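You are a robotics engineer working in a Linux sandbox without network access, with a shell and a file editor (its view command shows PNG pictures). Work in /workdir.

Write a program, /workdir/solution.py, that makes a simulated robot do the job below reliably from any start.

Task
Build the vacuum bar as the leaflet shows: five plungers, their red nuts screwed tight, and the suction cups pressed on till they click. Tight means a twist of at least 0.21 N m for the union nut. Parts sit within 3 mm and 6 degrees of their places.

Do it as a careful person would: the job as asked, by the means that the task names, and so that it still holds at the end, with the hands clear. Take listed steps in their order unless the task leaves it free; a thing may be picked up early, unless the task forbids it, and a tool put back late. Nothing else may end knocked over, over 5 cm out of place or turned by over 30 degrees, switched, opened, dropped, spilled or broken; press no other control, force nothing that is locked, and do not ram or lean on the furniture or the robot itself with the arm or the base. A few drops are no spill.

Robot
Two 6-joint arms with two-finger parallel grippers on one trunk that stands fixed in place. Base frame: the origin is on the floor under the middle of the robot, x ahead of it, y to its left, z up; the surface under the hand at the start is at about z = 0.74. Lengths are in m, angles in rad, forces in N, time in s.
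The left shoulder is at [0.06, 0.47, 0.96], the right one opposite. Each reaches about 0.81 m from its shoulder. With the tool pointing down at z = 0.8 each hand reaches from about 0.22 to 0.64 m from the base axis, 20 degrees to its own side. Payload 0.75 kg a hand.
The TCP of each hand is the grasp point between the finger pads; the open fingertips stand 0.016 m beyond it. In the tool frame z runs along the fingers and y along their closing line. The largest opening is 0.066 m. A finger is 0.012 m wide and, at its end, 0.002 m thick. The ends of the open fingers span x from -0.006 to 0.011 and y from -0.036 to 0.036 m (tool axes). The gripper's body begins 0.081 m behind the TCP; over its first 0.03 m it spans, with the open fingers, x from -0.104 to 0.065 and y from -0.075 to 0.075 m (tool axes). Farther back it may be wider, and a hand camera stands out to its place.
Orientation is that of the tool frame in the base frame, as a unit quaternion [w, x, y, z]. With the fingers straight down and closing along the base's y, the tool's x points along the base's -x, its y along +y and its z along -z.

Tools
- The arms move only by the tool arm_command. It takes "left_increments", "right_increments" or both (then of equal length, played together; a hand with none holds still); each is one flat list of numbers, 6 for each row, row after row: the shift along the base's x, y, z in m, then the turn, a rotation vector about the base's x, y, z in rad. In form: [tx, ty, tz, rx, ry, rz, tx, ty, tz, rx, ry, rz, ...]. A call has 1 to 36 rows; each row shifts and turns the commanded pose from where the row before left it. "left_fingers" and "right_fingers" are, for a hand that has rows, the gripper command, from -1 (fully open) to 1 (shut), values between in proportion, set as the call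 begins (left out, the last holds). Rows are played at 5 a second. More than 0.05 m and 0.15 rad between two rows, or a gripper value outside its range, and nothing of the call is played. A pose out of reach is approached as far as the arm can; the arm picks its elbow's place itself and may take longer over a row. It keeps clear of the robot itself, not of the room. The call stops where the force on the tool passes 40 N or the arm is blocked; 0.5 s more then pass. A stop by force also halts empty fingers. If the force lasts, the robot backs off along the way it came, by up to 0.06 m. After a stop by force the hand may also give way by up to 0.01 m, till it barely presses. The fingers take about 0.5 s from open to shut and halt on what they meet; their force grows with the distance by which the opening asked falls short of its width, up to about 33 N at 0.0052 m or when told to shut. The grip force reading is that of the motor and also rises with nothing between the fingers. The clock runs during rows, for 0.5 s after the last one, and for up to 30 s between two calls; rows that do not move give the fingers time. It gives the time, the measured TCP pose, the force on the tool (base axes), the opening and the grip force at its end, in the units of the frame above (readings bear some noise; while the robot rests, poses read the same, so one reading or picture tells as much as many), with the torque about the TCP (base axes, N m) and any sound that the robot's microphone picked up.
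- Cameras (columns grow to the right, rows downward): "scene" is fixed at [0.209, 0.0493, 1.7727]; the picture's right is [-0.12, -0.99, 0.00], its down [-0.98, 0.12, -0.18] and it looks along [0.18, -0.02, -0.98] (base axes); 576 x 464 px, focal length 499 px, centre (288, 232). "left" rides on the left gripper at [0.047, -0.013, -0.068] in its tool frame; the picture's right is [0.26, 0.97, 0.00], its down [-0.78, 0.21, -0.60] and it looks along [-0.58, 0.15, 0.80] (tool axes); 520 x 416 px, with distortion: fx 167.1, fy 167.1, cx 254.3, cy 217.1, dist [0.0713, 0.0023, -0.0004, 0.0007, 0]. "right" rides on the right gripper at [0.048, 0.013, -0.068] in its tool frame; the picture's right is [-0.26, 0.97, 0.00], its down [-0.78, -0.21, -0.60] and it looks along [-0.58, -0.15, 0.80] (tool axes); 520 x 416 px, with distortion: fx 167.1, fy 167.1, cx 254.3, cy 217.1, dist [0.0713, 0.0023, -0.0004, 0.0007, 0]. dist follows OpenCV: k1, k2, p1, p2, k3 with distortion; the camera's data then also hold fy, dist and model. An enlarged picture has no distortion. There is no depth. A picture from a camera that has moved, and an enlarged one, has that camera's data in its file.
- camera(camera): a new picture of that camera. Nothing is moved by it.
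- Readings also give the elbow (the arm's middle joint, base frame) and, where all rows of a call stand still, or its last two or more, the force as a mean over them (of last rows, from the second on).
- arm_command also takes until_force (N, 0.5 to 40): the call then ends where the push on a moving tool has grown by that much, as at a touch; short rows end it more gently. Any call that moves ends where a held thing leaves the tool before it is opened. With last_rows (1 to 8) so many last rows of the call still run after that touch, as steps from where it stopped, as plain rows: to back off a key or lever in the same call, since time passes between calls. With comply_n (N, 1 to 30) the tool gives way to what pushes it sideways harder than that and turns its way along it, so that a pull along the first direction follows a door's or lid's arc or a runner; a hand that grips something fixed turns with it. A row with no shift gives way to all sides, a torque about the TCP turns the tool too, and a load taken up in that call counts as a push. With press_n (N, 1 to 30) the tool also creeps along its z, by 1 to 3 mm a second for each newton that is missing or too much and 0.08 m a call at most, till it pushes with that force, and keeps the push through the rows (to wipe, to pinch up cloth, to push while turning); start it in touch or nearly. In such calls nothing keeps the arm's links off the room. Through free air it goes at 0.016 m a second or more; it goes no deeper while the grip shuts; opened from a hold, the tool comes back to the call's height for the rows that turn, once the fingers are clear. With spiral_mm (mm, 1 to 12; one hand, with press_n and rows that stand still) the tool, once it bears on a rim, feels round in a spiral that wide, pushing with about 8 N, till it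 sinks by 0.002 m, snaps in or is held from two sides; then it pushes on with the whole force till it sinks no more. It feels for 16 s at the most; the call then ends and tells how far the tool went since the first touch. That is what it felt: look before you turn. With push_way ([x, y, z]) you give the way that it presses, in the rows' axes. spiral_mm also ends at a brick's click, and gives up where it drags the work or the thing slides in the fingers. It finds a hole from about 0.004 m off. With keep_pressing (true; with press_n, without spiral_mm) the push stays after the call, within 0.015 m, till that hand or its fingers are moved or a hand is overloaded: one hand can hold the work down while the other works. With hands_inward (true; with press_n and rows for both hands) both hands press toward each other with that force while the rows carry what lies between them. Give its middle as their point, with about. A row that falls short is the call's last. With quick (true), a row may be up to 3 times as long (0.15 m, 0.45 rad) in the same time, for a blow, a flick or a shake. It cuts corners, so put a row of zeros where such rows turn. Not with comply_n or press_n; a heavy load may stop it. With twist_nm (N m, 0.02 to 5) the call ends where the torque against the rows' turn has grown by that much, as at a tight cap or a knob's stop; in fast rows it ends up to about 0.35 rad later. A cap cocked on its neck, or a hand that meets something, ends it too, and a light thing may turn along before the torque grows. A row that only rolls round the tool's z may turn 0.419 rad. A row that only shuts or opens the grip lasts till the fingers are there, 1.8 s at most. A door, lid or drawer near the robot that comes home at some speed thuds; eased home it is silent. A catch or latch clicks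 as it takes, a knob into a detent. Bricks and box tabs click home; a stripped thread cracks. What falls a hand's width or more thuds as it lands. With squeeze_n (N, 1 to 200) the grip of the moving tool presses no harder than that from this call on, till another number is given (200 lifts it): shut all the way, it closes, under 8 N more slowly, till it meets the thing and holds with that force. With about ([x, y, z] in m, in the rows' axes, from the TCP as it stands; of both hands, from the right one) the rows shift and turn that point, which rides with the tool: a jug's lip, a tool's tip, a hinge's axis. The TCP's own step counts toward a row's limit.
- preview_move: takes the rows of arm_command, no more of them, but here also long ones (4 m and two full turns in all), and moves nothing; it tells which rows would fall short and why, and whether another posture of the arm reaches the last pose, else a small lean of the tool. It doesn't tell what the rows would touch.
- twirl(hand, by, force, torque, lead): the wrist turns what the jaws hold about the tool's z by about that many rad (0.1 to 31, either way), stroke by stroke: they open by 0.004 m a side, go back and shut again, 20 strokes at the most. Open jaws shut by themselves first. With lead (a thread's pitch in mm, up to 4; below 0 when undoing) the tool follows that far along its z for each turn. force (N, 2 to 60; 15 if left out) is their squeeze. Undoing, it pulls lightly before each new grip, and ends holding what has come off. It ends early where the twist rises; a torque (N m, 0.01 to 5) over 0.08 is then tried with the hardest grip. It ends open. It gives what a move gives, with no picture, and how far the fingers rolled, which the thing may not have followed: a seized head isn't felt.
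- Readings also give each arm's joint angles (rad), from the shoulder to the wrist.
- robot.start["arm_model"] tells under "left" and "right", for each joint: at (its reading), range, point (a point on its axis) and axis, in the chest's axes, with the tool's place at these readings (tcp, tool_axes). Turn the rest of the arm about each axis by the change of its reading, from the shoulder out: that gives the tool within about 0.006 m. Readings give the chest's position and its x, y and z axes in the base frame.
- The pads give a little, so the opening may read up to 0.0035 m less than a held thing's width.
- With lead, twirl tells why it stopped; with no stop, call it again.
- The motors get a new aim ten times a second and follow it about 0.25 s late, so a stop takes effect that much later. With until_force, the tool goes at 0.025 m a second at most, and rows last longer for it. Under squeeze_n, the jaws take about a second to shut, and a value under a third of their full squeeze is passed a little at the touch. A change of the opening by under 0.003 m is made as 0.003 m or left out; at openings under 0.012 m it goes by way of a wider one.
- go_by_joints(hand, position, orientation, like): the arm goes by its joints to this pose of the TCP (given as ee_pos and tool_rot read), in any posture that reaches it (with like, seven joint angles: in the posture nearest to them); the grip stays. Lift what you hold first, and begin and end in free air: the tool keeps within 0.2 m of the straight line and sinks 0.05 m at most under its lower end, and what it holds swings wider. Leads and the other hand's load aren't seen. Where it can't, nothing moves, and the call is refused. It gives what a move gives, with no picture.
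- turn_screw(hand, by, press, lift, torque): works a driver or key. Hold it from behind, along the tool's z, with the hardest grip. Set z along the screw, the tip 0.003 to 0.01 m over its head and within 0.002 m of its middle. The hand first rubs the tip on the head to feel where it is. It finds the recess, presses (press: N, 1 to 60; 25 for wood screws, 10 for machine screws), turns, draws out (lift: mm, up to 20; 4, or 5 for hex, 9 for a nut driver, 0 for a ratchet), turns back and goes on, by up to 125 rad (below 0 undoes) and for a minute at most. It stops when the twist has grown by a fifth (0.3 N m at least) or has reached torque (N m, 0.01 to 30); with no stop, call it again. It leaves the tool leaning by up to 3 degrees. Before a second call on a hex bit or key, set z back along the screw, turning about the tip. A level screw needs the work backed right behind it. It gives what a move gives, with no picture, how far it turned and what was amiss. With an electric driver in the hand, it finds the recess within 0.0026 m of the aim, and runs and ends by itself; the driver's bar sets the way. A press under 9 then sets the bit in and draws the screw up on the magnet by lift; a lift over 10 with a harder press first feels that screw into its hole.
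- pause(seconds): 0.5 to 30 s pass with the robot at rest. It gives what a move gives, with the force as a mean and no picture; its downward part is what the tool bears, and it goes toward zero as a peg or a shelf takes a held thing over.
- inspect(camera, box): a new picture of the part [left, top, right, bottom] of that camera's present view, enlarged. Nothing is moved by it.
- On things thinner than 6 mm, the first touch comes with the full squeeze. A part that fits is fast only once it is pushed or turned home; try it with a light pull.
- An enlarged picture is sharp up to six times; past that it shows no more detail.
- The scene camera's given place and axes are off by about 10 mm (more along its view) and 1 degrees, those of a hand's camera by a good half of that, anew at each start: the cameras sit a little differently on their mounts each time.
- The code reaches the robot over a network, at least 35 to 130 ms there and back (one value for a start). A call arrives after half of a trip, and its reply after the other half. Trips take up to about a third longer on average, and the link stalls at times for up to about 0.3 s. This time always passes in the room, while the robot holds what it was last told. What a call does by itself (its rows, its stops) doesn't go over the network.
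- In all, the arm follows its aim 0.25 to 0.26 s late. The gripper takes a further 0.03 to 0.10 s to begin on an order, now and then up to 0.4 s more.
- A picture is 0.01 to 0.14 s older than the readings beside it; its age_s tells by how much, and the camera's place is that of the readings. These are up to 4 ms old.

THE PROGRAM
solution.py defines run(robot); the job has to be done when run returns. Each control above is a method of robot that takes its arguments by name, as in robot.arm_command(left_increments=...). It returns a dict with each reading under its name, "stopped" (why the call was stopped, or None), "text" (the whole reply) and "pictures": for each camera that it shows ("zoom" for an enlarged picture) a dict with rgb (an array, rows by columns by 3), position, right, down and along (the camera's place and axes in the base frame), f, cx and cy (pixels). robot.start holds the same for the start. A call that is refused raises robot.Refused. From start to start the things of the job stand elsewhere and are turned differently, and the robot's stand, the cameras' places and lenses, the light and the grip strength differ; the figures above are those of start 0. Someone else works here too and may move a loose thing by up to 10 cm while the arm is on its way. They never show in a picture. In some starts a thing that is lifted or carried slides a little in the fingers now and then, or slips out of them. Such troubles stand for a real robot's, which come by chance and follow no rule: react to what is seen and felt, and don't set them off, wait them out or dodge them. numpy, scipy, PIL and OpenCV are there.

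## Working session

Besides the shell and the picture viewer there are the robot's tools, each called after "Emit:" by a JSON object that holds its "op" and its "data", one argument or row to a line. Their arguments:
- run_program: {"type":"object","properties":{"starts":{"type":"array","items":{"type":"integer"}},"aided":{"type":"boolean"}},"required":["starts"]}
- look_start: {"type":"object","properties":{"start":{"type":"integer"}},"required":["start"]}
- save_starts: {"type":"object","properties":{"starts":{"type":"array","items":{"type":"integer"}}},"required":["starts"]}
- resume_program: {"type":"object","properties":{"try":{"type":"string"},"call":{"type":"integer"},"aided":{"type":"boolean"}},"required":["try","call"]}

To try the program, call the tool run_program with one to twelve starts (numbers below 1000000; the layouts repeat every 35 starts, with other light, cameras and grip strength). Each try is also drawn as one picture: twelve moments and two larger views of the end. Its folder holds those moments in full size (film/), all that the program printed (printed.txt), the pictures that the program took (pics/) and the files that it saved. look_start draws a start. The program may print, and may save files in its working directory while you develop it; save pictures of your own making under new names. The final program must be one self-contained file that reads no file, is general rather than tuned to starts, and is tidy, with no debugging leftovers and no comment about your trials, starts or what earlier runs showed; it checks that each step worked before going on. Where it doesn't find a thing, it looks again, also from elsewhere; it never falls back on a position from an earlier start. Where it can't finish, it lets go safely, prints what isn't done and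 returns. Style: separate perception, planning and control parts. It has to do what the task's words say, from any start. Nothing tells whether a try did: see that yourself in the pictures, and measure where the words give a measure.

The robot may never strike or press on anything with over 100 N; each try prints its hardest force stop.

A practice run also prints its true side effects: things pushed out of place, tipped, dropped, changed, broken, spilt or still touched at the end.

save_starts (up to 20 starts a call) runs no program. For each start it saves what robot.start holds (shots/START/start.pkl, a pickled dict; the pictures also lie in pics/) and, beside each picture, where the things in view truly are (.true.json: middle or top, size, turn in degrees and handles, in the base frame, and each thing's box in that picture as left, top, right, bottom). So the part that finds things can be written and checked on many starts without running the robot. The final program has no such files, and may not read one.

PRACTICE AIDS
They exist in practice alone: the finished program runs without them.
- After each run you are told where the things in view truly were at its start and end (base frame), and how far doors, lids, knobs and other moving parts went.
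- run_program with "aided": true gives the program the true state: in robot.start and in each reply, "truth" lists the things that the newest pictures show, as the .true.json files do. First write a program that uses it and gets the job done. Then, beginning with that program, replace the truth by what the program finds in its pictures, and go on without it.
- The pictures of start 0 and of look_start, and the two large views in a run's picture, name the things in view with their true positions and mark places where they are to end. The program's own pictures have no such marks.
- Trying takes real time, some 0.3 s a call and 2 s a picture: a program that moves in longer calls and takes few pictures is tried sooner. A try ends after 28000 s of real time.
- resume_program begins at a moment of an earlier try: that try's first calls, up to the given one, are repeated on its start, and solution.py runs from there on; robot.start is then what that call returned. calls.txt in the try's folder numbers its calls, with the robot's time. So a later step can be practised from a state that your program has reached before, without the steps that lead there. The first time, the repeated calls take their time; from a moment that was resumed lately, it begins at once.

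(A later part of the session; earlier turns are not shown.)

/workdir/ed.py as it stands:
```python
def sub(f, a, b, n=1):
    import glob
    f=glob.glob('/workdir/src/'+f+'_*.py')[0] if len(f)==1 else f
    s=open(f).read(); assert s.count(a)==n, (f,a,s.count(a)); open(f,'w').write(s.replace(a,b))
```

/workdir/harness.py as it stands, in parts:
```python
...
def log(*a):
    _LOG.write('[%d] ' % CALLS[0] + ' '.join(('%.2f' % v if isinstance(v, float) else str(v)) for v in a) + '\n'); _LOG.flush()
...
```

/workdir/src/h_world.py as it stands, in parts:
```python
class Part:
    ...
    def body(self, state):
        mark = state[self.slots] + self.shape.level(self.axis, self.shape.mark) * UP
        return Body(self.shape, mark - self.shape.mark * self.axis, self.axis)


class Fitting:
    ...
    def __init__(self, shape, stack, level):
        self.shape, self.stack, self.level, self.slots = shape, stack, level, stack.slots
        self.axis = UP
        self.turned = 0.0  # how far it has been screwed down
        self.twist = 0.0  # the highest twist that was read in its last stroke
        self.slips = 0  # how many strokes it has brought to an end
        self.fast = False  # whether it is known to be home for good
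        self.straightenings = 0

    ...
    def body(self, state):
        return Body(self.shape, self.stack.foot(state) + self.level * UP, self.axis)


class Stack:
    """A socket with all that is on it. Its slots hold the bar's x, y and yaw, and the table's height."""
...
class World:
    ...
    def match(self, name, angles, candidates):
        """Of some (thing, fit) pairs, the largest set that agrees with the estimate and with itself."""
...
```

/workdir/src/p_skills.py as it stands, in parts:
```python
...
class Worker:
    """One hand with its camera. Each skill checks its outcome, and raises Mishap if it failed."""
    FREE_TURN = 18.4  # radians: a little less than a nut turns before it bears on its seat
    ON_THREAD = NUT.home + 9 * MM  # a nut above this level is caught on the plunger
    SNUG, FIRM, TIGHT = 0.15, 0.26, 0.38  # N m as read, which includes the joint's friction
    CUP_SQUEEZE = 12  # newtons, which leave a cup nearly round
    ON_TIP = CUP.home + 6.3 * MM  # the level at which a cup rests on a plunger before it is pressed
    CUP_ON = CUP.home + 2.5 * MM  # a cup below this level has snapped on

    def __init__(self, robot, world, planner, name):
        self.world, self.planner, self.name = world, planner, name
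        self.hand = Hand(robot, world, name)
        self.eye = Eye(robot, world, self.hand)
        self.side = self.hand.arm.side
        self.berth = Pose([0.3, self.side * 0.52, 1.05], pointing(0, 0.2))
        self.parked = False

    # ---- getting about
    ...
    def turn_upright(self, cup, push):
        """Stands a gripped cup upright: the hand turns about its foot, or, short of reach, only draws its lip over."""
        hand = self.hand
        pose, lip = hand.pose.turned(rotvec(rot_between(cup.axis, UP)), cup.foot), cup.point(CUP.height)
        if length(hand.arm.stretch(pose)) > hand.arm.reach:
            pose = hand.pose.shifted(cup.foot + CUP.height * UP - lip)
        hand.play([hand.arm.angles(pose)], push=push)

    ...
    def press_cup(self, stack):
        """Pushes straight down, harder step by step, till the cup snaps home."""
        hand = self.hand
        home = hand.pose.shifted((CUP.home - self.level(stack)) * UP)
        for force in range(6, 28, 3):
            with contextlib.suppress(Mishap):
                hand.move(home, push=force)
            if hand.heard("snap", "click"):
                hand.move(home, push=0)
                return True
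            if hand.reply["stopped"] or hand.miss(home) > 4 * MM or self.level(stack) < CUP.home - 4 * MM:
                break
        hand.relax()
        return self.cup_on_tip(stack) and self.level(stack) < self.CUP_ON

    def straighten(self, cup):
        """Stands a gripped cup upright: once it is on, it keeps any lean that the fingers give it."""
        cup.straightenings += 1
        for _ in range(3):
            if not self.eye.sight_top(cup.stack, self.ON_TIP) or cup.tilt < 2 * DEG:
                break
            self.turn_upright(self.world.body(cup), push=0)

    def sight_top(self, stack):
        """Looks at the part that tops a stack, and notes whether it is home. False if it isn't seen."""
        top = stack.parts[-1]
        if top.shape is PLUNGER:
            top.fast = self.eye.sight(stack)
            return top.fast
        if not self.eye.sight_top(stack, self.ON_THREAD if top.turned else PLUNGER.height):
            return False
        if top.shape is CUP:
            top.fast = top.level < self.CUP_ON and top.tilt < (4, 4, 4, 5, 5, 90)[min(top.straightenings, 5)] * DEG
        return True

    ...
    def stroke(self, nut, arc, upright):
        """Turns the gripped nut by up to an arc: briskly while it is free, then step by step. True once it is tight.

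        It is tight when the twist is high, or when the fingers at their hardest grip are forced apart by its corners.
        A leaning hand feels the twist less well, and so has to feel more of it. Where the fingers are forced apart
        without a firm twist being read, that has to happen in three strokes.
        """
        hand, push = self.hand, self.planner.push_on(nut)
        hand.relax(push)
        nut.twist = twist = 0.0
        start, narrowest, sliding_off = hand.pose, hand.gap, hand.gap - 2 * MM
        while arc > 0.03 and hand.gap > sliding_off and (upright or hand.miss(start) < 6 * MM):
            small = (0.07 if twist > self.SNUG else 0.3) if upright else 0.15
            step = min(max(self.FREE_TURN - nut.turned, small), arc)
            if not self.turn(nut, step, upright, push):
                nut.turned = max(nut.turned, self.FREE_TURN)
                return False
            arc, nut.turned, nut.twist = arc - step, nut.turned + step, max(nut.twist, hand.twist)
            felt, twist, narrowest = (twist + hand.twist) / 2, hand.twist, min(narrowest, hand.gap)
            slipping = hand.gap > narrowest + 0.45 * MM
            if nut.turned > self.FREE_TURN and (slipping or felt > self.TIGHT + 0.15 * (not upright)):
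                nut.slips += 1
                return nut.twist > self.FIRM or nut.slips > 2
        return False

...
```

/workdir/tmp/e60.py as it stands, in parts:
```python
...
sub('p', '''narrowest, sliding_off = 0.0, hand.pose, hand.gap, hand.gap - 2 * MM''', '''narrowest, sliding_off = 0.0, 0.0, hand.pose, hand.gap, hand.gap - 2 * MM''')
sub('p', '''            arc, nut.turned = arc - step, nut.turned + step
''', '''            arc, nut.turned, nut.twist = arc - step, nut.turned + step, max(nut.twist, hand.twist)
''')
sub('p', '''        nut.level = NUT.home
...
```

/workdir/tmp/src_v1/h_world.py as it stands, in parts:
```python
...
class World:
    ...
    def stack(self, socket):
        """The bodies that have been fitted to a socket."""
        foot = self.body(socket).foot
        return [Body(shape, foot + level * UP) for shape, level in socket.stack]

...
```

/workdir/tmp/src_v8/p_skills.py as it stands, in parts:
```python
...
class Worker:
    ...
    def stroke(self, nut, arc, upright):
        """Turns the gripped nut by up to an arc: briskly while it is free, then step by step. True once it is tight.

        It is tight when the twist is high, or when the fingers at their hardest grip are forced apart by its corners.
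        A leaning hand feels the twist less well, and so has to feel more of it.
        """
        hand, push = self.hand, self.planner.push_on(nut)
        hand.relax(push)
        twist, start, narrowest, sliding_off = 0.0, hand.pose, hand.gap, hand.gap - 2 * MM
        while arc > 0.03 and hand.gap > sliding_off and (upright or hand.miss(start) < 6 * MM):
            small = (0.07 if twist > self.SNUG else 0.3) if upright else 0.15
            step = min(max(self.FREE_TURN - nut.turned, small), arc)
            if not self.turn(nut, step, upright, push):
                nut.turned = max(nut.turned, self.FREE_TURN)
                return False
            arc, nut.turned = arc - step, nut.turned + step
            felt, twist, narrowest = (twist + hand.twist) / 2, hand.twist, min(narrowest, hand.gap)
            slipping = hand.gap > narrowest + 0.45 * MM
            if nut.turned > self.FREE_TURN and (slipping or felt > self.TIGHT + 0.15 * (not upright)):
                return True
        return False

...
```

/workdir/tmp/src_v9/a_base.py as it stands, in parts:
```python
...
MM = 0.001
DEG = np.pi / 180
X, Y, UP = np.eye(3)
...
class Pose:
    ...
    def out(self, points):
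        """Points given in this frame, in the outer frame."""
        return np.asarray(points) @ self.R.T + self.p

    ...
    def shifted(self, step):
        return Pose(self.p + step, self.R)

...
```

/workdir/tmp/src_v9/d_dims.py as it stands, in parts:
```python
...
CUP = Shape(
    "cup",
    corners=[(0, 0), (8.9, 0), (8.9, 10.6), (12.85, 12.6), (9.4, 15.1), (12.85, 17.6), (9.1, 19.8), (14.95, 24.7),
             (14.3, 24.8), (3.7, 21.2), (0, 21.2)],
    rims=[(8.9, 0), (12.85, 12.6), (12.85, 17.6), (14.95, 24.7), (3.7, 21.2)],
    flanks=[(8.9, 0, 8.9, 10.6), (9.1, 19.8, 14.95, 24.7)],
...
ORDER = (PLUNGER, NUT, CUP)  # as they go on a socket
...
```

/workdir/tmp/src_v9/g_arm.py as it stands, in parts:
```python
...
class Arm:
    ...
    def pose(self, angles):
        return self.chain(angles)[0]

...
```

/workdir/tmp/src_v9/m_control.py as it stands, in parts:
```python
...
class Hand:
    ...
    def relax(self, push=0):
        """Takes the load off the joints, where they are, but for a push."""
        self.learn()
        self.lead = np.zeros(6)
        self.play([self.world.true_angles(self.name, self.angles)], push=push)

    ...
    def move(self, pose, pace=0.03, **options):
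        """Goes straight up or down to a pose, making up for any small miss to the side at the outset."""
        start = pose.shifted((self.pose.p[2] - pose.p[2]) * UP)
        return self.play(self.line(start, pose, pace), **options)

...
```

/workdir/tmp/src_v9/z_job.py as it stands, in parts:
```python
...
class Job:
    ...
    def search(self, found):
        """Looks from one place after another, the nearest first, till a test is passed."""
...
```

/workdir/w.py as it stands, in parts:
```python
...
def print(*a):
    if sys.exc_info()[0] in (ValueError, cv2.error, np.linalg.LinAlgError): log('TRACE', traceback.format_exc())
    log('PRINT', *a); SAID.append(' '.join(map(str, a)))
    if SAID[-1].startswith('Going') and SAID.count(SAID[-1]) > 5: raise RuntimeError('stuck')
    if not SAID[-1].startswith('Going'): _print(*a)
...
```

```bash
cd /workdir; n=$(grep -n "lower_cup(Fit(cup,2" runs/027_start22/out.txt | head -1 | cut -d: -f1); sed -n "$((n-3)),$((n+62))p" runs/027_start22/out.txt | sed -E 's/ +/ /g' | cut -c1-190
```

```text
[1113] r.sight_held(.,(Stack(2,2))) -> True pinch [-0.4 -0.0 -2.3] axis [40.3 -0.1] sq 0.00 tilt [0.3 -0.1] 0.48/0.77
[1113] sight Stack(2,2) True 0.60/0.89 rel [-1.4 0.6 -73.9] chg [-0.5 0.2 -0.3]
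[1113] line_up -> True 
[1113] r.lower_cup(Fit(cup,2,51.5),.)
[1114] . r t1589 n5 p [525.3 85.8 858.7] e [2.2 -1.6 2.4] az 155 F [12.3 12.3 5.5] T 0.08 gap 26.7 
[1115] . r t1590 n2 p [523.9 85.0 860.2] e [0.7 -1.2 2.3] az 155 F [2.7 3.9 4.1] T 0.06 gap 26.2 squeeze_n=200
[1115] r.stand_cup(Stack(2,2))
[1116] r.sight_held(.,(Stack(2,2))) -> True pinch [-0.7 0.0 -3.1] axis [42.2 -0.0] sq 0.00 tilt [0.8 1.5] 0.61/0.74
[1116] sight Stack(2,2) True 0.61/0.85 rel [-1.1 -1.2 -71.6] chg [0.7 -0.4 0.4]
[1116] r.cup_on_tip(Stack(2,2)) -> True aside [0.3 -0.5 60.5]
[1116] stand_cup -> True 
[1116] r.press_cup(Stack(2,2))
[1117] . r t1592 n1 p [523.1 86.2 855.0] e [0.5 0.8 4.3] az 155 F [8.8 7.9 11.2] T 0.12 gap 26.2 
[1118] . r t1592 n1 p [523.0 85.8 854.8] e [0.1 0.6 4.0] az 155 F [8.1 9.8 11.8] T 0.13 gap 26.2 
[1119] . r t1593 n1 p [522.3 84.4 850.2] e [-1.4 0.1 -0.5] az 155 F [11.0 12.8 14.4] T 0.09 gap 26.2 snap 
[1120] . r t1594 n2 p [521.8 84.6 852.9] e [-1.6 0.6 2.1] az 155 F [-8.8 -9.7 -5.0] T -0.00 gap 26.0 
[1120] press_cup -> True 
[1120] lower_cup -> True 
[1120] r.leave(Fit(cup,2,51.5))
[1120] r.straighten(Fit(cup,2,51.5))
[1121] r.sight_top(Stack(2,3),0.0578) -> True Fit(cup,2,53.8) tilt 2.4 0.63/0.76 0.66/0.76 0.63/0.76 bar [521.9 84.5 93.5]
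[1122] . r t1596 n1 p [523.2 85.3 853.6] e [0.5 -0.8 0.7] az 155 F [-5.2 -5.3 2.2] T -0.00 gap 26.0 
[1123] r.sight_top(Stack(2,3),0.0578) -> True Fit(cup,2,53.7) tilt 0.6 0.39/0.75 0.68/0.76 0.39/0.75 bar [522.2 84.3 93.5]
[1124] . r t1598 n1 p [523.2 84.4 852.7] e [-0.4 -0.9 -0.2] az 155 F [-12.5 -10.3 -5.8] T -0.06 gap 26.0 
[1125] . r t1600 n3 p [523.4 85.3 847.3] az 155 F [15.7 14.8 -2.2] T 0.07 gap 44.1 squeeze_n=200
[1126] r.sight_top(Stack(2,3),0.0578) -> True Fit(cup,2,54.0) tilt 0.4 0.57/1.00 0.68/0.79 0.57/1.00 bar [522.5 84.3 93.5]
[1127] . r t1602 n5 p [517.5 78.6 898.3] e [-0.2 -0.9 1.1] az 155 F [15.7 15.9 -1.5] T -0.08 gap 44.1 
[1127] CHECKPOINT t 1602 [3, 3, 3, 2, 2]
[1127] .next_move(cup,(Stack(3,2),Stack(4,2))) -> (left,0.08727,Part(cup),Fit(cup,3,51.5)) 
[1128] . r t1610 n26 p [301.9 -518.5 1042.6] e [1.6 2.0 4.4] az 90 F [6.0 -0.8 2.8] T -0.05 gap 44.1 
[1128] l.pick(Part(cup),0.08727)
[1129] . l t1615 n23 p [398.0 1.6 891.7] e [-2.9 -2.4 -3.3] az 25 F [-9.1 12.7 -0.7] T -0.01 gap 46.2 
[1130] l.scan() -> None cc bar [522.5 84.3 93.5] True off [0.9 0.1 -0.4 -3.1 1.8 -0.6] tz 740.1
[1131] sight Part(cup) True 0.62/1.00 rel [3.4 -1.3 -151.6] chg [-0.3 -0.1 -0.0]
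[1132] . l t1618 n6 p [404.4 -0.5 775.0] e [2.4 1.7 2.9] az 25 F [0.7 -1.7 3.1] T -0.01 gap 46.2 
[1133] sight Part(cup) True 0.60/1.00 rel [-2.8 1.3 -35.3] chg [-0.0 0.3 -0.4]
[1133] l.feel_down(Pose([402.2 -0.8 773.8]),Part(cup))
[1134] . l t1619 n2 p [403.1 -0.1 763.1] e [1.4 0.9 1.0] az 25 F [1.6 -1.2 3.3] T -0.01 gap 46.2 
[1134] l.feel_down(Pose([402.2 -0.8 765.8]),Part(cup))
[1135] . l t1620 n2 p [401.9 1.6 753.1] e [-0.7 0.9 -1.0] az 25 F [-2.5 4.1 2.5] T -0.03 gap 46.2 
[1136] . l t1623 n6 p [401.5 1.4 751.7] az 25 F [-2.1 2.9 4.2] T -0.00 gap 23.1 squeeze_n=12
[1137] . l t1626 n11 p [400.2 0.6 900.0] e [-0.1 -1.6 -1.6] az 24 F [1.5 -1.2 -4.4] T 0.03 gap 23.1 
[1138] l.sight_held() -> True pinch [-1.7 0.1 -2.2] axis [4.1 -0.3] sq 0.11 tilt [0.0 0.3] 0.67/0.73
[1138] l.fit(Stack(3,2))
[1139] . l t1629 n9 p [521.1 157.2 904.7] e [2.2 3.7 0.2] az 35 F [15.4 -10.2 0.9] T 0.01 gap 23.1 
[1140] l.sight_held(.,(Stack(3,2))) -> True pinch [-1.7 0.1 -2.2] axis [4.2 0.1] sq 0.11 tilt [0.4 0.2] 0.64/0.73
[1140] sight Stack(3,2) True 0.56/1.00 rel [-3.4 -3.6 -116.6] chg [-0.5 -0.6 -0.0]
[1140] l.line_up(Stack(3,2),.)
[1141] . l t1632 n5 p [515.2 154.1 870.1] e [-0.9 -1.7 -2.3] az 35 F [-2.3 1.9 0.8] T -0.00 gap 25.8 
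[1142] l.sight_held(.,(Stack(3,2))) -> True pinch [-1.6 0.1 -2.6] axis [4.2 -0.4] sq 0.00 tilt [-0.3 0.1] 0.65/0.72
[1142] sight Stack(3,2) True 0.62/0.84 rel [2.3 -0.7 -82.1] chg [-0.3 -0.4 -0.1]
[1143] . l t1634 n2 p [515.9 153.8 865.8] e [-0.2 -1.4 2.7] az 35 F [1.6 -1.0 3.6] T -0.00 gap 26.0 
[1144] l.sight_held(.,(Stack(3,2))) -> True pinch [-1.6 0.1 -2.6] axis [4.3 -0.3] sq 0.00 tilt [-0.2 0.1] 0.65/0.74
[1144] sight Stack(3,2) True 0.64/0.78 rel [1.9 -0.5 -77.4] chg [0.0 -0.4 0.3]
[1144] line_up -> True 
[1144] l.lower_cup(Fit(cup,3,51.5),.)
[1145] . l t1637 n8 p [517.0 154.5 859.7] e [0.3 -0.1 4.0] az 35 F [-0.7 0.0 5.3] T 0.01 gap 26.0 
[1146] . l t1638 n2 p [516.7 154.7 858.0] e [-0.1 -0.1 0.8] az 35 F [0.0 -0.8 5.3] T 0.01 gap 25.6 squeeze_n=200
[1146] l.stand_cup(Stack(3,2))
[1147] l.sight_held(.,(Stack(3,2))) -> True pinch [-1.4 0.2 -2.7] axis [6.2 -0.6] sq 0.00 tilt [0.8 -1.8] 0.65/0.71
[1147] sight Stack(3,2) True 0.65/0.69 rel [0.9 -0.7 -70.2] chg [-0.1 0.3 -0.3]
[1147] l.cup_on_tip(Stack(3,2)) -> True aside [-0.3 0.3 59.0]
[1147] stand_cup -> True 
[1147] l.press_cup(Stack(3,2))
[1148] . l t1639 n1 p [517.2 154.3 856.1] e [0.4 0.2 5.3] az 35 F [2.8 -2.1 13.7] T 0.03 gap 25.8 
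[1149] . l t1640 n1 p [516.7 154.7 851.3] e [-0.2 0.2 0.4] az 35 F [4.5 -3.1 14.0] T 0.03 gap 25.8 snap 
```

```bash
cd /workdir; cat > tmp/t63.py <<'EOF'
import re,sys,glob,pickle,numpy as np
def load(run):
    L=[]; f=open(f'{run}/log.pkl','rb')
    while True:
        try: L.append(pickle.load(f))
        except EOFError: break
    return L
rows=[]
for run in sorted(glob.glob('/workdir/runs/02[367]_start*')):
    L=load(run); lines=open(run+'/out.txt').read().split('\n')
    for k,l in enumerate(lines):
        if ' snap' in l and re.match(r'\[\d+\]\s+\. ',l):
            i=int(re.match(r'\[(\d+)',l)[1]); P=lambda l:np.array([float(x) for x in re.search(r' p \[(.*?)\]',l)[1].split()])
            p=P(l); seq=[]; 
            n=0
            for b in lines[k-1::-1]:
                if 'press_cup(' in b: break
                n+=1
            for m in lines[k+1:k+30]:
                if 'CHECKPOINT' in m or 'PRINT' in m: break
                j=int(re.match(r'\[(\d+)',m)[1])
                if re.match(r'\[\d+\]\s+\. ',m): seq.append('%+.1f'%(P(m)[2]-p[2]))
                if 'sight_top' in m:
                    T=[t for t in L[j][2].get('truth',[]) if t['name']=='suction cup' and t['centre'][2]>.83 and np.hypot(*(np.array(t['centre'][:2])-p[:2]/1000))<.03]
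                    seq.append('[%s|%s]'%(re.search(r'cup,\d,(\S+?)\)',m)[1],'%.1f'%(T[0]['centre'][2]*1000-800) if T else '?'))
            rows.append((run[-12:],n,seq))
import collections
lv=[(float(s[1:-1].split('|')[0]),float(s[1:-1].split('|')[1])) for r in rows for s in r[2] if s[0]=='[' and '?' not in s]
lv=np.array(lv)
for t in np.unique(lv[:,1]): x=lv[lv[:,1]==t,0]; print('true',t,'n',len(x),'measured %.2f +- %.2f'%(x.mean(),x.std()),x.min(),x.max())
for r in rows:
    if any('|54' in s or '|55' in s or '|56' in s for s in r[2]): print(r[0],r[1],' '.join(r[2]))
print()
for r in rows[::6]: print(r[0],r[1],' '.join(r[2]))
EOF
python3 tmp/t63.py
```

```text
true 52.0 n 76 measured 51.75 +- 0.40 50.6 52.6
true 53.0 n 141 measured 51.99 +- 0.57 50.5 54.1
true 54.0 n 3 measured 53.17 +- 0.05 53.1 53.2
true 55.0 n 4 measured 54.03 +- 0.35 53.7 54.6
true 56.0 n 1 measured 54.60 +- 0.00 54.6 54.6
023_start108 2 +0.4 [53.2|53.0] +0.9 [53.2|54.0] +0.4 +1.0 [53.2|54.0] +46.5 [53.1|54.0] +48.8
/026_start20 2 +0.5 [52.0|53.0] +3.4 [54.6|55.0] +3.4 +1.9 [54.6|56.0] +45.6
/027_start22 2 +2.7 [53.8|55.0] +3.4 [53.7|55.0] +2.5 -2.9 [54.0|55.0] +48.1

023_start105 1 -0.4 [51.3|53.0] -0.2 -0.4 [51.4|53.0] +44.3
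023_start106 1 +0.1 [52.4|52.0] +0.1 +0.1 [52.4|52.0] +45.0
023_start107 1 +0.0 [53.0|53.0] +0.2 -0.3 [52.6|53.0] +42.3
023_start108 1 +1.5 [51.9|53.0] -0.1 [52.2|53.0] +0.6 +0.6 [52.5|53.0] +45.2
023_start109 1 +0.0 [51.7|52.0] +0.1 +0.1 [51.7|52.0] +47.4
023_start111 2 +0.1 [51.5|52.0] -0.8 -0.6 [51.6|52.0] +47.0
023_start112 0 -0.8 [52.2|53.0] -0.8 -0.8 [52.2|53.0] +45.0
023_start114 1 -0.6 [51.6|53.0] +0.6 [51.9|53.0] -0.4 -0.1 [51.9|53.0] +43.3
023_start122 0 -1.6 [51.4|53.0] -1.7 [52.0|53.0] -1.2 +1.7 [52.5|53.0] +41.6
/026_start20 1 +0.2 [51.5|52.0] +0.1 -0.3 [51.6|52.0] +41.9
/026_start22 1 +0.2 [51.5|52.0] +0.7 +0.8 [51.5|53.0] +46.4
/026_start27 2 +0.3 [52.2|52.0] +1.3 [52.3|53.0] -0.3 -0.1 [52.2|53.0] +45.7
/026_start31 1 +0.0 [52.1|53.0] +0.6 [52.0|53.0] -0.1 -0.1 [52.1|53.0] +44.6
/027_start20 1 +0.3 [51.0|53.0] +0.3 [51.4|53.0] +0.0 +0.0 [51.4|53.0] +44.5
/027_start26 1 +0.2 [51.6|52.0] +0.1 +0.1 [51.4|52.0] +41.9
/027_start29 1 -0.8 [51.2|53.0] -0.4 [51.5|53.0] -1.2 -1.2 [51.5|53.0] +43.6
```

```bash
cd /workdir; cat > tmp/e64.py <<'EOF'
from ed import sub
sub('p', '''                hand.move(home, push=0)
                return True
''', '''                hand.move(home, push=3)
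                return True
''')
sub('p', '''        """Stands a gripped cup upright: once it is on, it keeps any lean that the fingers give it."""
        cup.straightenings += 1
        for _ in range(3):
            if not self.eye.sight_top(cup.stack, self.ON_TIP) or cup.tilt < 2 * DEG:
                break
            self.turn_upright(self.world.body(cup), push=0)
''', '''        """Sets a gripped cup upright and right down: once on, it keeps any lean or lift that the fingers give it."""
        hand = self.hand
        cup.straightenings += 1
        for _ in range(4):
            if not self.eye.sight_top(cup.stack, self.ON_TIP):
                break
            if cup.level > CUP.home + 1.3 * MM:
                home = hand.pose.shifted((CUP.home - cup.level) * UP)
                for push in (10, 3):
                    hand.move(home, push=push)
            elif cup.tilt > 2 * DEG:
                self.turn_upright(self.world.body(cup), push=3)
            else:
                break
''')
sub('p', '''            top.fast = top.level < self.CUP_ON and top.tilt < (4, 4, 4, 5, 5, 90)[min(top.straightenings, 5)] * DEG
''', '''            lift, tilt = self.CUP_LIMITS[min(top.straightenings, len(self.CUP_LIMITS) - 1)]
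            top.fast = top.level < CUP.home + lift * MM and top.tilt < tilt * DEG
''')
sub('p', '''has snapped on
''', '''has snapped on
    CUP_LIMITS = [(1.7, 4)] * 3 + [(2, 5), (2.5, 5), (2.5, 90)]  # mm of lift and degrees of tilt, try after try
''')
sub('p', '''        nut.twist = twist = 0.0
        start, narrowest, sliding_off = hand.pose, hand.gap, hand.gap - 2 * MM
''', '''        twist, start, narrowest, sliding_off = 0.0, hand.pose, hand.gap, hand.gap - 2 * MM
''')
sub('p', '''            arc, nut.turned, nut.twist = arc - step, nut.turned + step, max(nut.twist, hand.twist)
''', '''            arc, nut.turned = arc - step, nut.turned + step
            nut.twist = max(nut.twist, hand.twist) if nut.turned > self.FREE_TURN else 0.0
''')
sub('h', "the highest twist that was read in its last stroke", "the highest twist that was read near the end of its thread")
EOF
./py tmp/e64.py; cat > x_lift.py <<'EOF'
# ---------------- experiment: two sockets only; each cup is drawn up after its snap ----------------
Stack.wanted = property(lambda self: (*ORDER, None)[len(self.parts)] if self.number in (1, 2) else None)
LIFTS = []
def lift(worker):
    log('LIFT'); hand = worker.hand
    hand.move(hand.pose.shifted(2.5 * MM * UP), push=np.array([0, 0, 3.0]))
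    hand.relax()
_straighten = Worker.straighten
def straighten(self, cup):
    first = cup.stack not in LIFTS
    LIFTS.append(cup.stack)
    if first and cup.stack.number == 1: lift(self)
    _straighten(self, cup)
    if first and cup.stack.number == 2: lift(self)
Worker.straighten = straighten
EOF
python3 lint.py | grep -v "unused local\|attr?"; awk 'length>120' src/*.py; grep -n "def missing" -A6 src/h_world.py; ./build.sh w.py x_lift.py
```

```text
never used run
109:    def missing(self, shape):
110-        """How many parts of a kind are neither fitted nor known to lie anywhere."""
111-        fitted = sum(fitting.shape is shape for stack in self.stacks for fitting in stack.parts)
112-        return max(len(self.stacks) - fitted - len(self.parts(shape)), 0)
113-
114-    def unsettle(self, thing, spread):
115-        """Allows for a thing having been moved."""
2715 solution.py
```

Emit:
{"op": "run_program", "data": {
  "starts": [20,22,26,28],
  "aided": true
}}

```text
start 20: the program ran to its end; ended at 444 s after 318 calls; force stops 0; side effects: none; picture: runs/028_start20/film.png
truly, at the start (base frame, m): vacuum bar middle [0.429, 0.026, 0.773], turned -90.0 degrees; spring plunger middle [0.572, 0.223, 0.769], turned 97.0 degrees; spring plunger middle [0.579, 0.051, 0.769], turned -36.0 degrees; spring plunger middle [0.285, 0.004, 0.769], turned -37.0 degrees; spring plunger middle [0.523, -0.03, 0.769], turned -149.0 degrees; spring plunger middle [0.516, 0.009, 0.769], turned -87.0 degrees; union nut middle [0.522, 0.314, 0.747], turned -138.0 degrees; suction cup middle [0.554, -0.33, 0.752], turned -101.0 degrees; union nut middle [0.239, -0.005, 0.747], turned 5.0 degrees; suction cup middle [0.579, -0.197, 0.752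], turned 28.0 degrees; union nut middle [0.481, -0.197, 0.747], turned -114.0 degrees; suction cup middle [0.513, -0.089, 0.752], turned 62.0 degrees; union nut middle [0.312, 0.083, 0.747], turned 153.0 degrees; suction cup middle [0.287, -0.291, 0.752], turned -136.0 degrees; union nut middle [0.294, -0.129, 0.747], turned -109.0 degrees; suction cup middle [0.434, -0.306, 0.752], turned -49.0 degrees
truly, at the end (base frame, m): vacuum bar middle [0.427, 0.024, 0.773], turned -91.0 degrees; spring plunger middle [0.579, 0.051, 0.769], turned -36.0 degrees; spring plunger middle [0.425, -0.046, 0.819], turned -19.0 degrees; spring plunger middle [0.523, -0.03, 0.769], turned -149.0 degrees; spring plunger middle [0.516, 0.009, 0.769], turned -87.0 degrees; union nut middle [0.522, 0.314, 0.747], turned -138.0 degrees; suction cup middle [0.554, -0.33, 0.752], turned -101.0 degrees; union nut middle [0.239, -0.005, 0.747], turned 5.0 degrees; suction cup middle [0.427, 0.024, 0.853], turned 59.0 degrees; union nut middle [0.481, -0.197, 0.747], turned -114.0 degrees; suction cup middle [0.513, -0.089, 0.752], turned 62.0 degrees; union nut middle [0.427, 0.024, 0.807], turned 166.0 degrees; suction cup middle [0.287, -0.291, 0.752], turned -136.0 degrees; union nut middle [0.425, -0.046, 0.807], turned -118.0 degrees; suction cup middle [0.425, -0.046, 0.853], turned -39.0 degrees; plunger holder middle [0.418, 0.253, 0.748], turned -90.0 degrees
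The nut on socket 3 is tight; the twist read up to 0.55 N m.
The nut on socket 2 is tight; the twist read up to 0.53 N m.
Not done: 3 plungers aren't in, 3 nuts aren't tight, 3 cups aren't on straight.
3 mishaps

start 22: the program ran to its end; ended at 669 s after 465 calls; force stops 0; side effects: none; picture: runs/028_start22/film.png
truly, at the start (base frame, m): vacuum bar middle [0.53, 0.084, 0.773], turned -88.0 degrees; spring plunger middle [0.734, 0.304, 0.769], turned -174.0 degrees; spring plunger middle [0.514, 0.302, 0.769], turned -131.0 degrees; spring plunger middle [0.373, 0.137, 0.769], turned 134.0 degrees; spring plunger middle [0.394, 0.417, 0.769], turned 86.0 degrees; spring plunger middle [0.421, 0.102, 0.769], turned -9.0 degrees; union nut middle [0.711, 0.24, 0.747], turned 178.0 degrees; suction cup middle [0.405, 0.003, 0.752], turned -134.0 degrees; union nut middle [0.43, -0.063, 0.747], turned -5.0 degrees; suction cup middle [0.553, -0.146, 0.752], turned -164.0 degrees; union nut middle [0.366, -0.222, 0.747], turned -3.0 degrees; suction cup middle [0.566, -0.206, 0.752], turned -169.0 degrees; union nut middle [0.622, 0.16, 0.747], turned -81.0 degrees; suction cup middle [0.347, -0.038, 0.752], turned 64.0 degrees; union nut middle [0.455, -0.136, 0.747], turned 34.0 degrees; suction cup middle [0.479, -0.246, 0.752], turned 47.0 degrees
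truly, at the end (base frame, m): vacuum bar middle [0.525, 0.084, 0.773], turned -89.0 degrees; spring plunger middle [0.734, 0.304, 0.769], turned -174.0 degrees; spring plunger middle [0.526, 0.085, 0.819], turned -122.0 degrees; spring plunger middle [0.373, 0.137, 0.769], turned 134.0 degrees; spring plunger middle [0.394, 0.417, 0.769], turned 86.0 degrees; spring plunger middle [0.527, 0.014, 0.819], turned 33.0 degrees; union nut middle [0.711, 0.24, 0.747], turned 178.0 degrees; suction cup middle [0.526, 0.085, 0.853], turned -121.0 degrees; union nut middle [0.527, 0.014, 0.807], turned -22.0 degrees; suction cup middle [0.553, -0.146, 0.752], turned -164.0 degrees; union nut middle [0.366, -0.222, 0.747], turned -3.0 degrees; suction cup middle [0.566, -0.206, 0.752], turned -169.0 degrees; union nut middle [0.525, 0.084, 0.807], turned -93.0 degrees; suction cup middle [0.527, 0.015, 0.853], turned 114.0 degrees; union nut middle [0.455, -0.136, 0.747], turned 34.0 degrees; suction cup middle [0.479, -0.246, 0.752], turned 47.0 degrees
The nut on socket 2 is tight; the twist read up to 0.33 N m.
The nut on socket 3 is tight; the twist read up to 0.29 N m.
Not done: 3 plungers aren't in, 3 nuts aren't tight, 3 cups aren't on straight.
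3 mishaps

start 26: the program ran to its end; ended at 406 s after 299 calls; force stops 0; side effects: none; picture: runs/028_start26/film.png
truly, at the start (base frame, m): vacuum bar middle [0.427, 0.095, 0.773], turned -87.0 degrees; spring plunger middle [0.335, 0.175, 0.769], turned -168.0 degrees; spring plunger middle [0.606, 0.341, 0.769], turned -150.0 degrees; spring plunger middle [0.512, 0.244, 0.769], turned 62.0 degrees; spring plunger middle [0.395, 0.342, 0.769], turned 129.0 degrees; spring plunger middle [0.539, 0.343, 0.769], turned 44.0 degrees; union nut middle [0.262, 0.28, 0.747], turned 10.0 degrees; suction cup middle [0.598, -0.109, 0.752], turned 57.0 degrees; union nut middle [0.34, 0.324, 0.747], turned 63.0 degrees; suction cup middle [0.481, -0.152, 0.752], turned -93.0 degrees; union nut middle [0.372, -0.166, 0.747], turned 151.0 degrees; suction cup middle [0.34, -0.001, 0.752], turned 0.0 degrees; union nut middle [0.242, 0.004, 0.747], turned -165.0 degrees; suction cup middle [0.333, 0.055, 0.752], turned -142.0 degrees; union nut middle [0.566, 0.144, 0.747], turned -13.0 degrees; suction cup middle [0.587, 0.089, 0.752], turned -95.0 degrees
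truly, at the end (base frame, m): vacuum bar middle [0.424, 0.097, 0.773], turned -88.0 degrees; spring plunger middle [0.335, 0.175, 0.769], turned -168.0 degrees; spring plunger middle [0.606, 0.341, 0.769], turned -150.0 degrees; spring plunger middle [0.512, 0.244, 0.769], turned 62.0 degrees; spring plunger middle [0.424, 0.097, 0.819], turned 93.0 degrees; spring plunger middle [0.427, 0.028, 0.819], turned -7.0 degrees; union nut middle [0.262, 0.28, 0.747], turned 10.0 degrees; suction cup middle [0.598, -0.109, 0.752], turned 57.0 degrees; union nut middle [0.34, 0.324, 0.747], turned 63.0 degrees; suction cup middle [0.481, -0.152, 0.752], turned -93.0 degrees; union nut middle [0.372, -0.166, 0.747], turned 151.0 degrees; suction cup middle [0.427, 0.028, 0.853], turned -5.0 degrees; union nut middle [0.424, 0.097, 0.807], turned 165.0 degrees; suction cup middle [0.424, 0.097, 0.853], turned -126.0 degrees; union nut middle [0.427, 0.027, 0.807], turned -42.0 degrees; suction cup middle [0.587, 0.089, 0.752], turned -95.0 degrees
The nut on socket 2 is tight; the twist read up to 0.45 N m.
The nut on socket 3 is tight; the twist read up to 0.43 N m.
Not done: 3 plungers aren't in, 3 nuts aren't tight, 3 cups aren't on straight.
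3 mishaps

start 28: the program ran to its end; ended at 675 s after 481 calls; force stops 0; side effects: none; picture: runs/028_start28/film.png
truly, at the start (base frame, m): vacuum bar middle [0.503, -0.05, 0.773], turned -91.0 degrees; spring plunger middle [0.282, 0.165, 0.769], turned -81.0 degrees; spring plunger middle [0.363, 0.3, 0.769], turned -12.0 degrees; spring plunger middle [0.375, 0.253, 0.769], turned -13.0 degrees; spring plunger middle [0.579, 0.04, 0.769], turned -41.0 degrees; spring plunger middle [0.595, 0.124, 0.769], turned 44.0 degrees; union nut middle [0.353, 0.12, 0.747], turned 134.0 degrees; suction cup middle [0.354, -0.267, 0.752], turned -29.0 degrees; union nut middle [0.508, 0.266, 0.747], turned -1.0 degrees; suction cup middle [0.627, -0.145, 0.752], turned 54.0 degrees; union nut middle [0.408, -0.041, 0.747], turned 81.0 degrees; suction cup middle [0.472, -0.285, 0.752], turned -140.0 degrees; union nut middle [0.295, -0.278, 0.747], turned 50.0 degrees; suction cup middle [0.637, -0.09, 0.752], turned -100.0 degrees; union nut middle [0.365, -0.139, 0.747], turned -125.0 degrees; suction cup middle [0.525, -0.358, 0.752], turned -30.0 degrees
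truly, at the end (base frame, m): vacuum bar middle [0.502, -0.051, 0.773], turned -91.0 degrees; spring plunger middle [0.501, -0.121, 0.819], turned -135.0 degrees; spring plunger middle [0.363, 0.3, 0.769], turned -12.0 degrees; spring plunger middle [0.375, 0.253, 0.769], turned -13.0 degrees; spring plunger middle [0.503, -0.051, 0.819], turned -64.0 degrees; spring plunger middle [0.595, 0.124, 0.769], turned 44.0 degrees; union nut middle [0.353, 0.12, 0.747], turned 134.0 degrees; suction cup middle [0.501, -0.121, 0.853], turned 20.0 degrees; union nut middle [0.508, 0.266, 0.747], turned -1.0 degrees; suction cup middle [0.627, -0.145, 0.752], turned 54.0 degrees; union nut middle [0.502, -0.051, 0.807], turned 58.0 degrees; suction cup middle [0.472, -0.285, 0.752], turned -140.0 degrees; union nut middle [0.295, -0.278, 0.747], turned 50.0 degrees; suction cup middle [0.637, -0.09, 0.752], turned -100.0 degrees; union nut middle [0.501, -0.121, 0.807], turned -147.0 degrees; suction cup middle [0.503, -0.051, 0.852], turned 9.0 degrees
The nut on socket 3 is tight; the twist read up to 0.37 N m.
The nut on socket 2 is tight; the twist read up to 0.27 N m.
Not done: 3 plungers aren't in, 3 nuts aren't tight, 3 cups aren't on straight.
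4 mishaps
```

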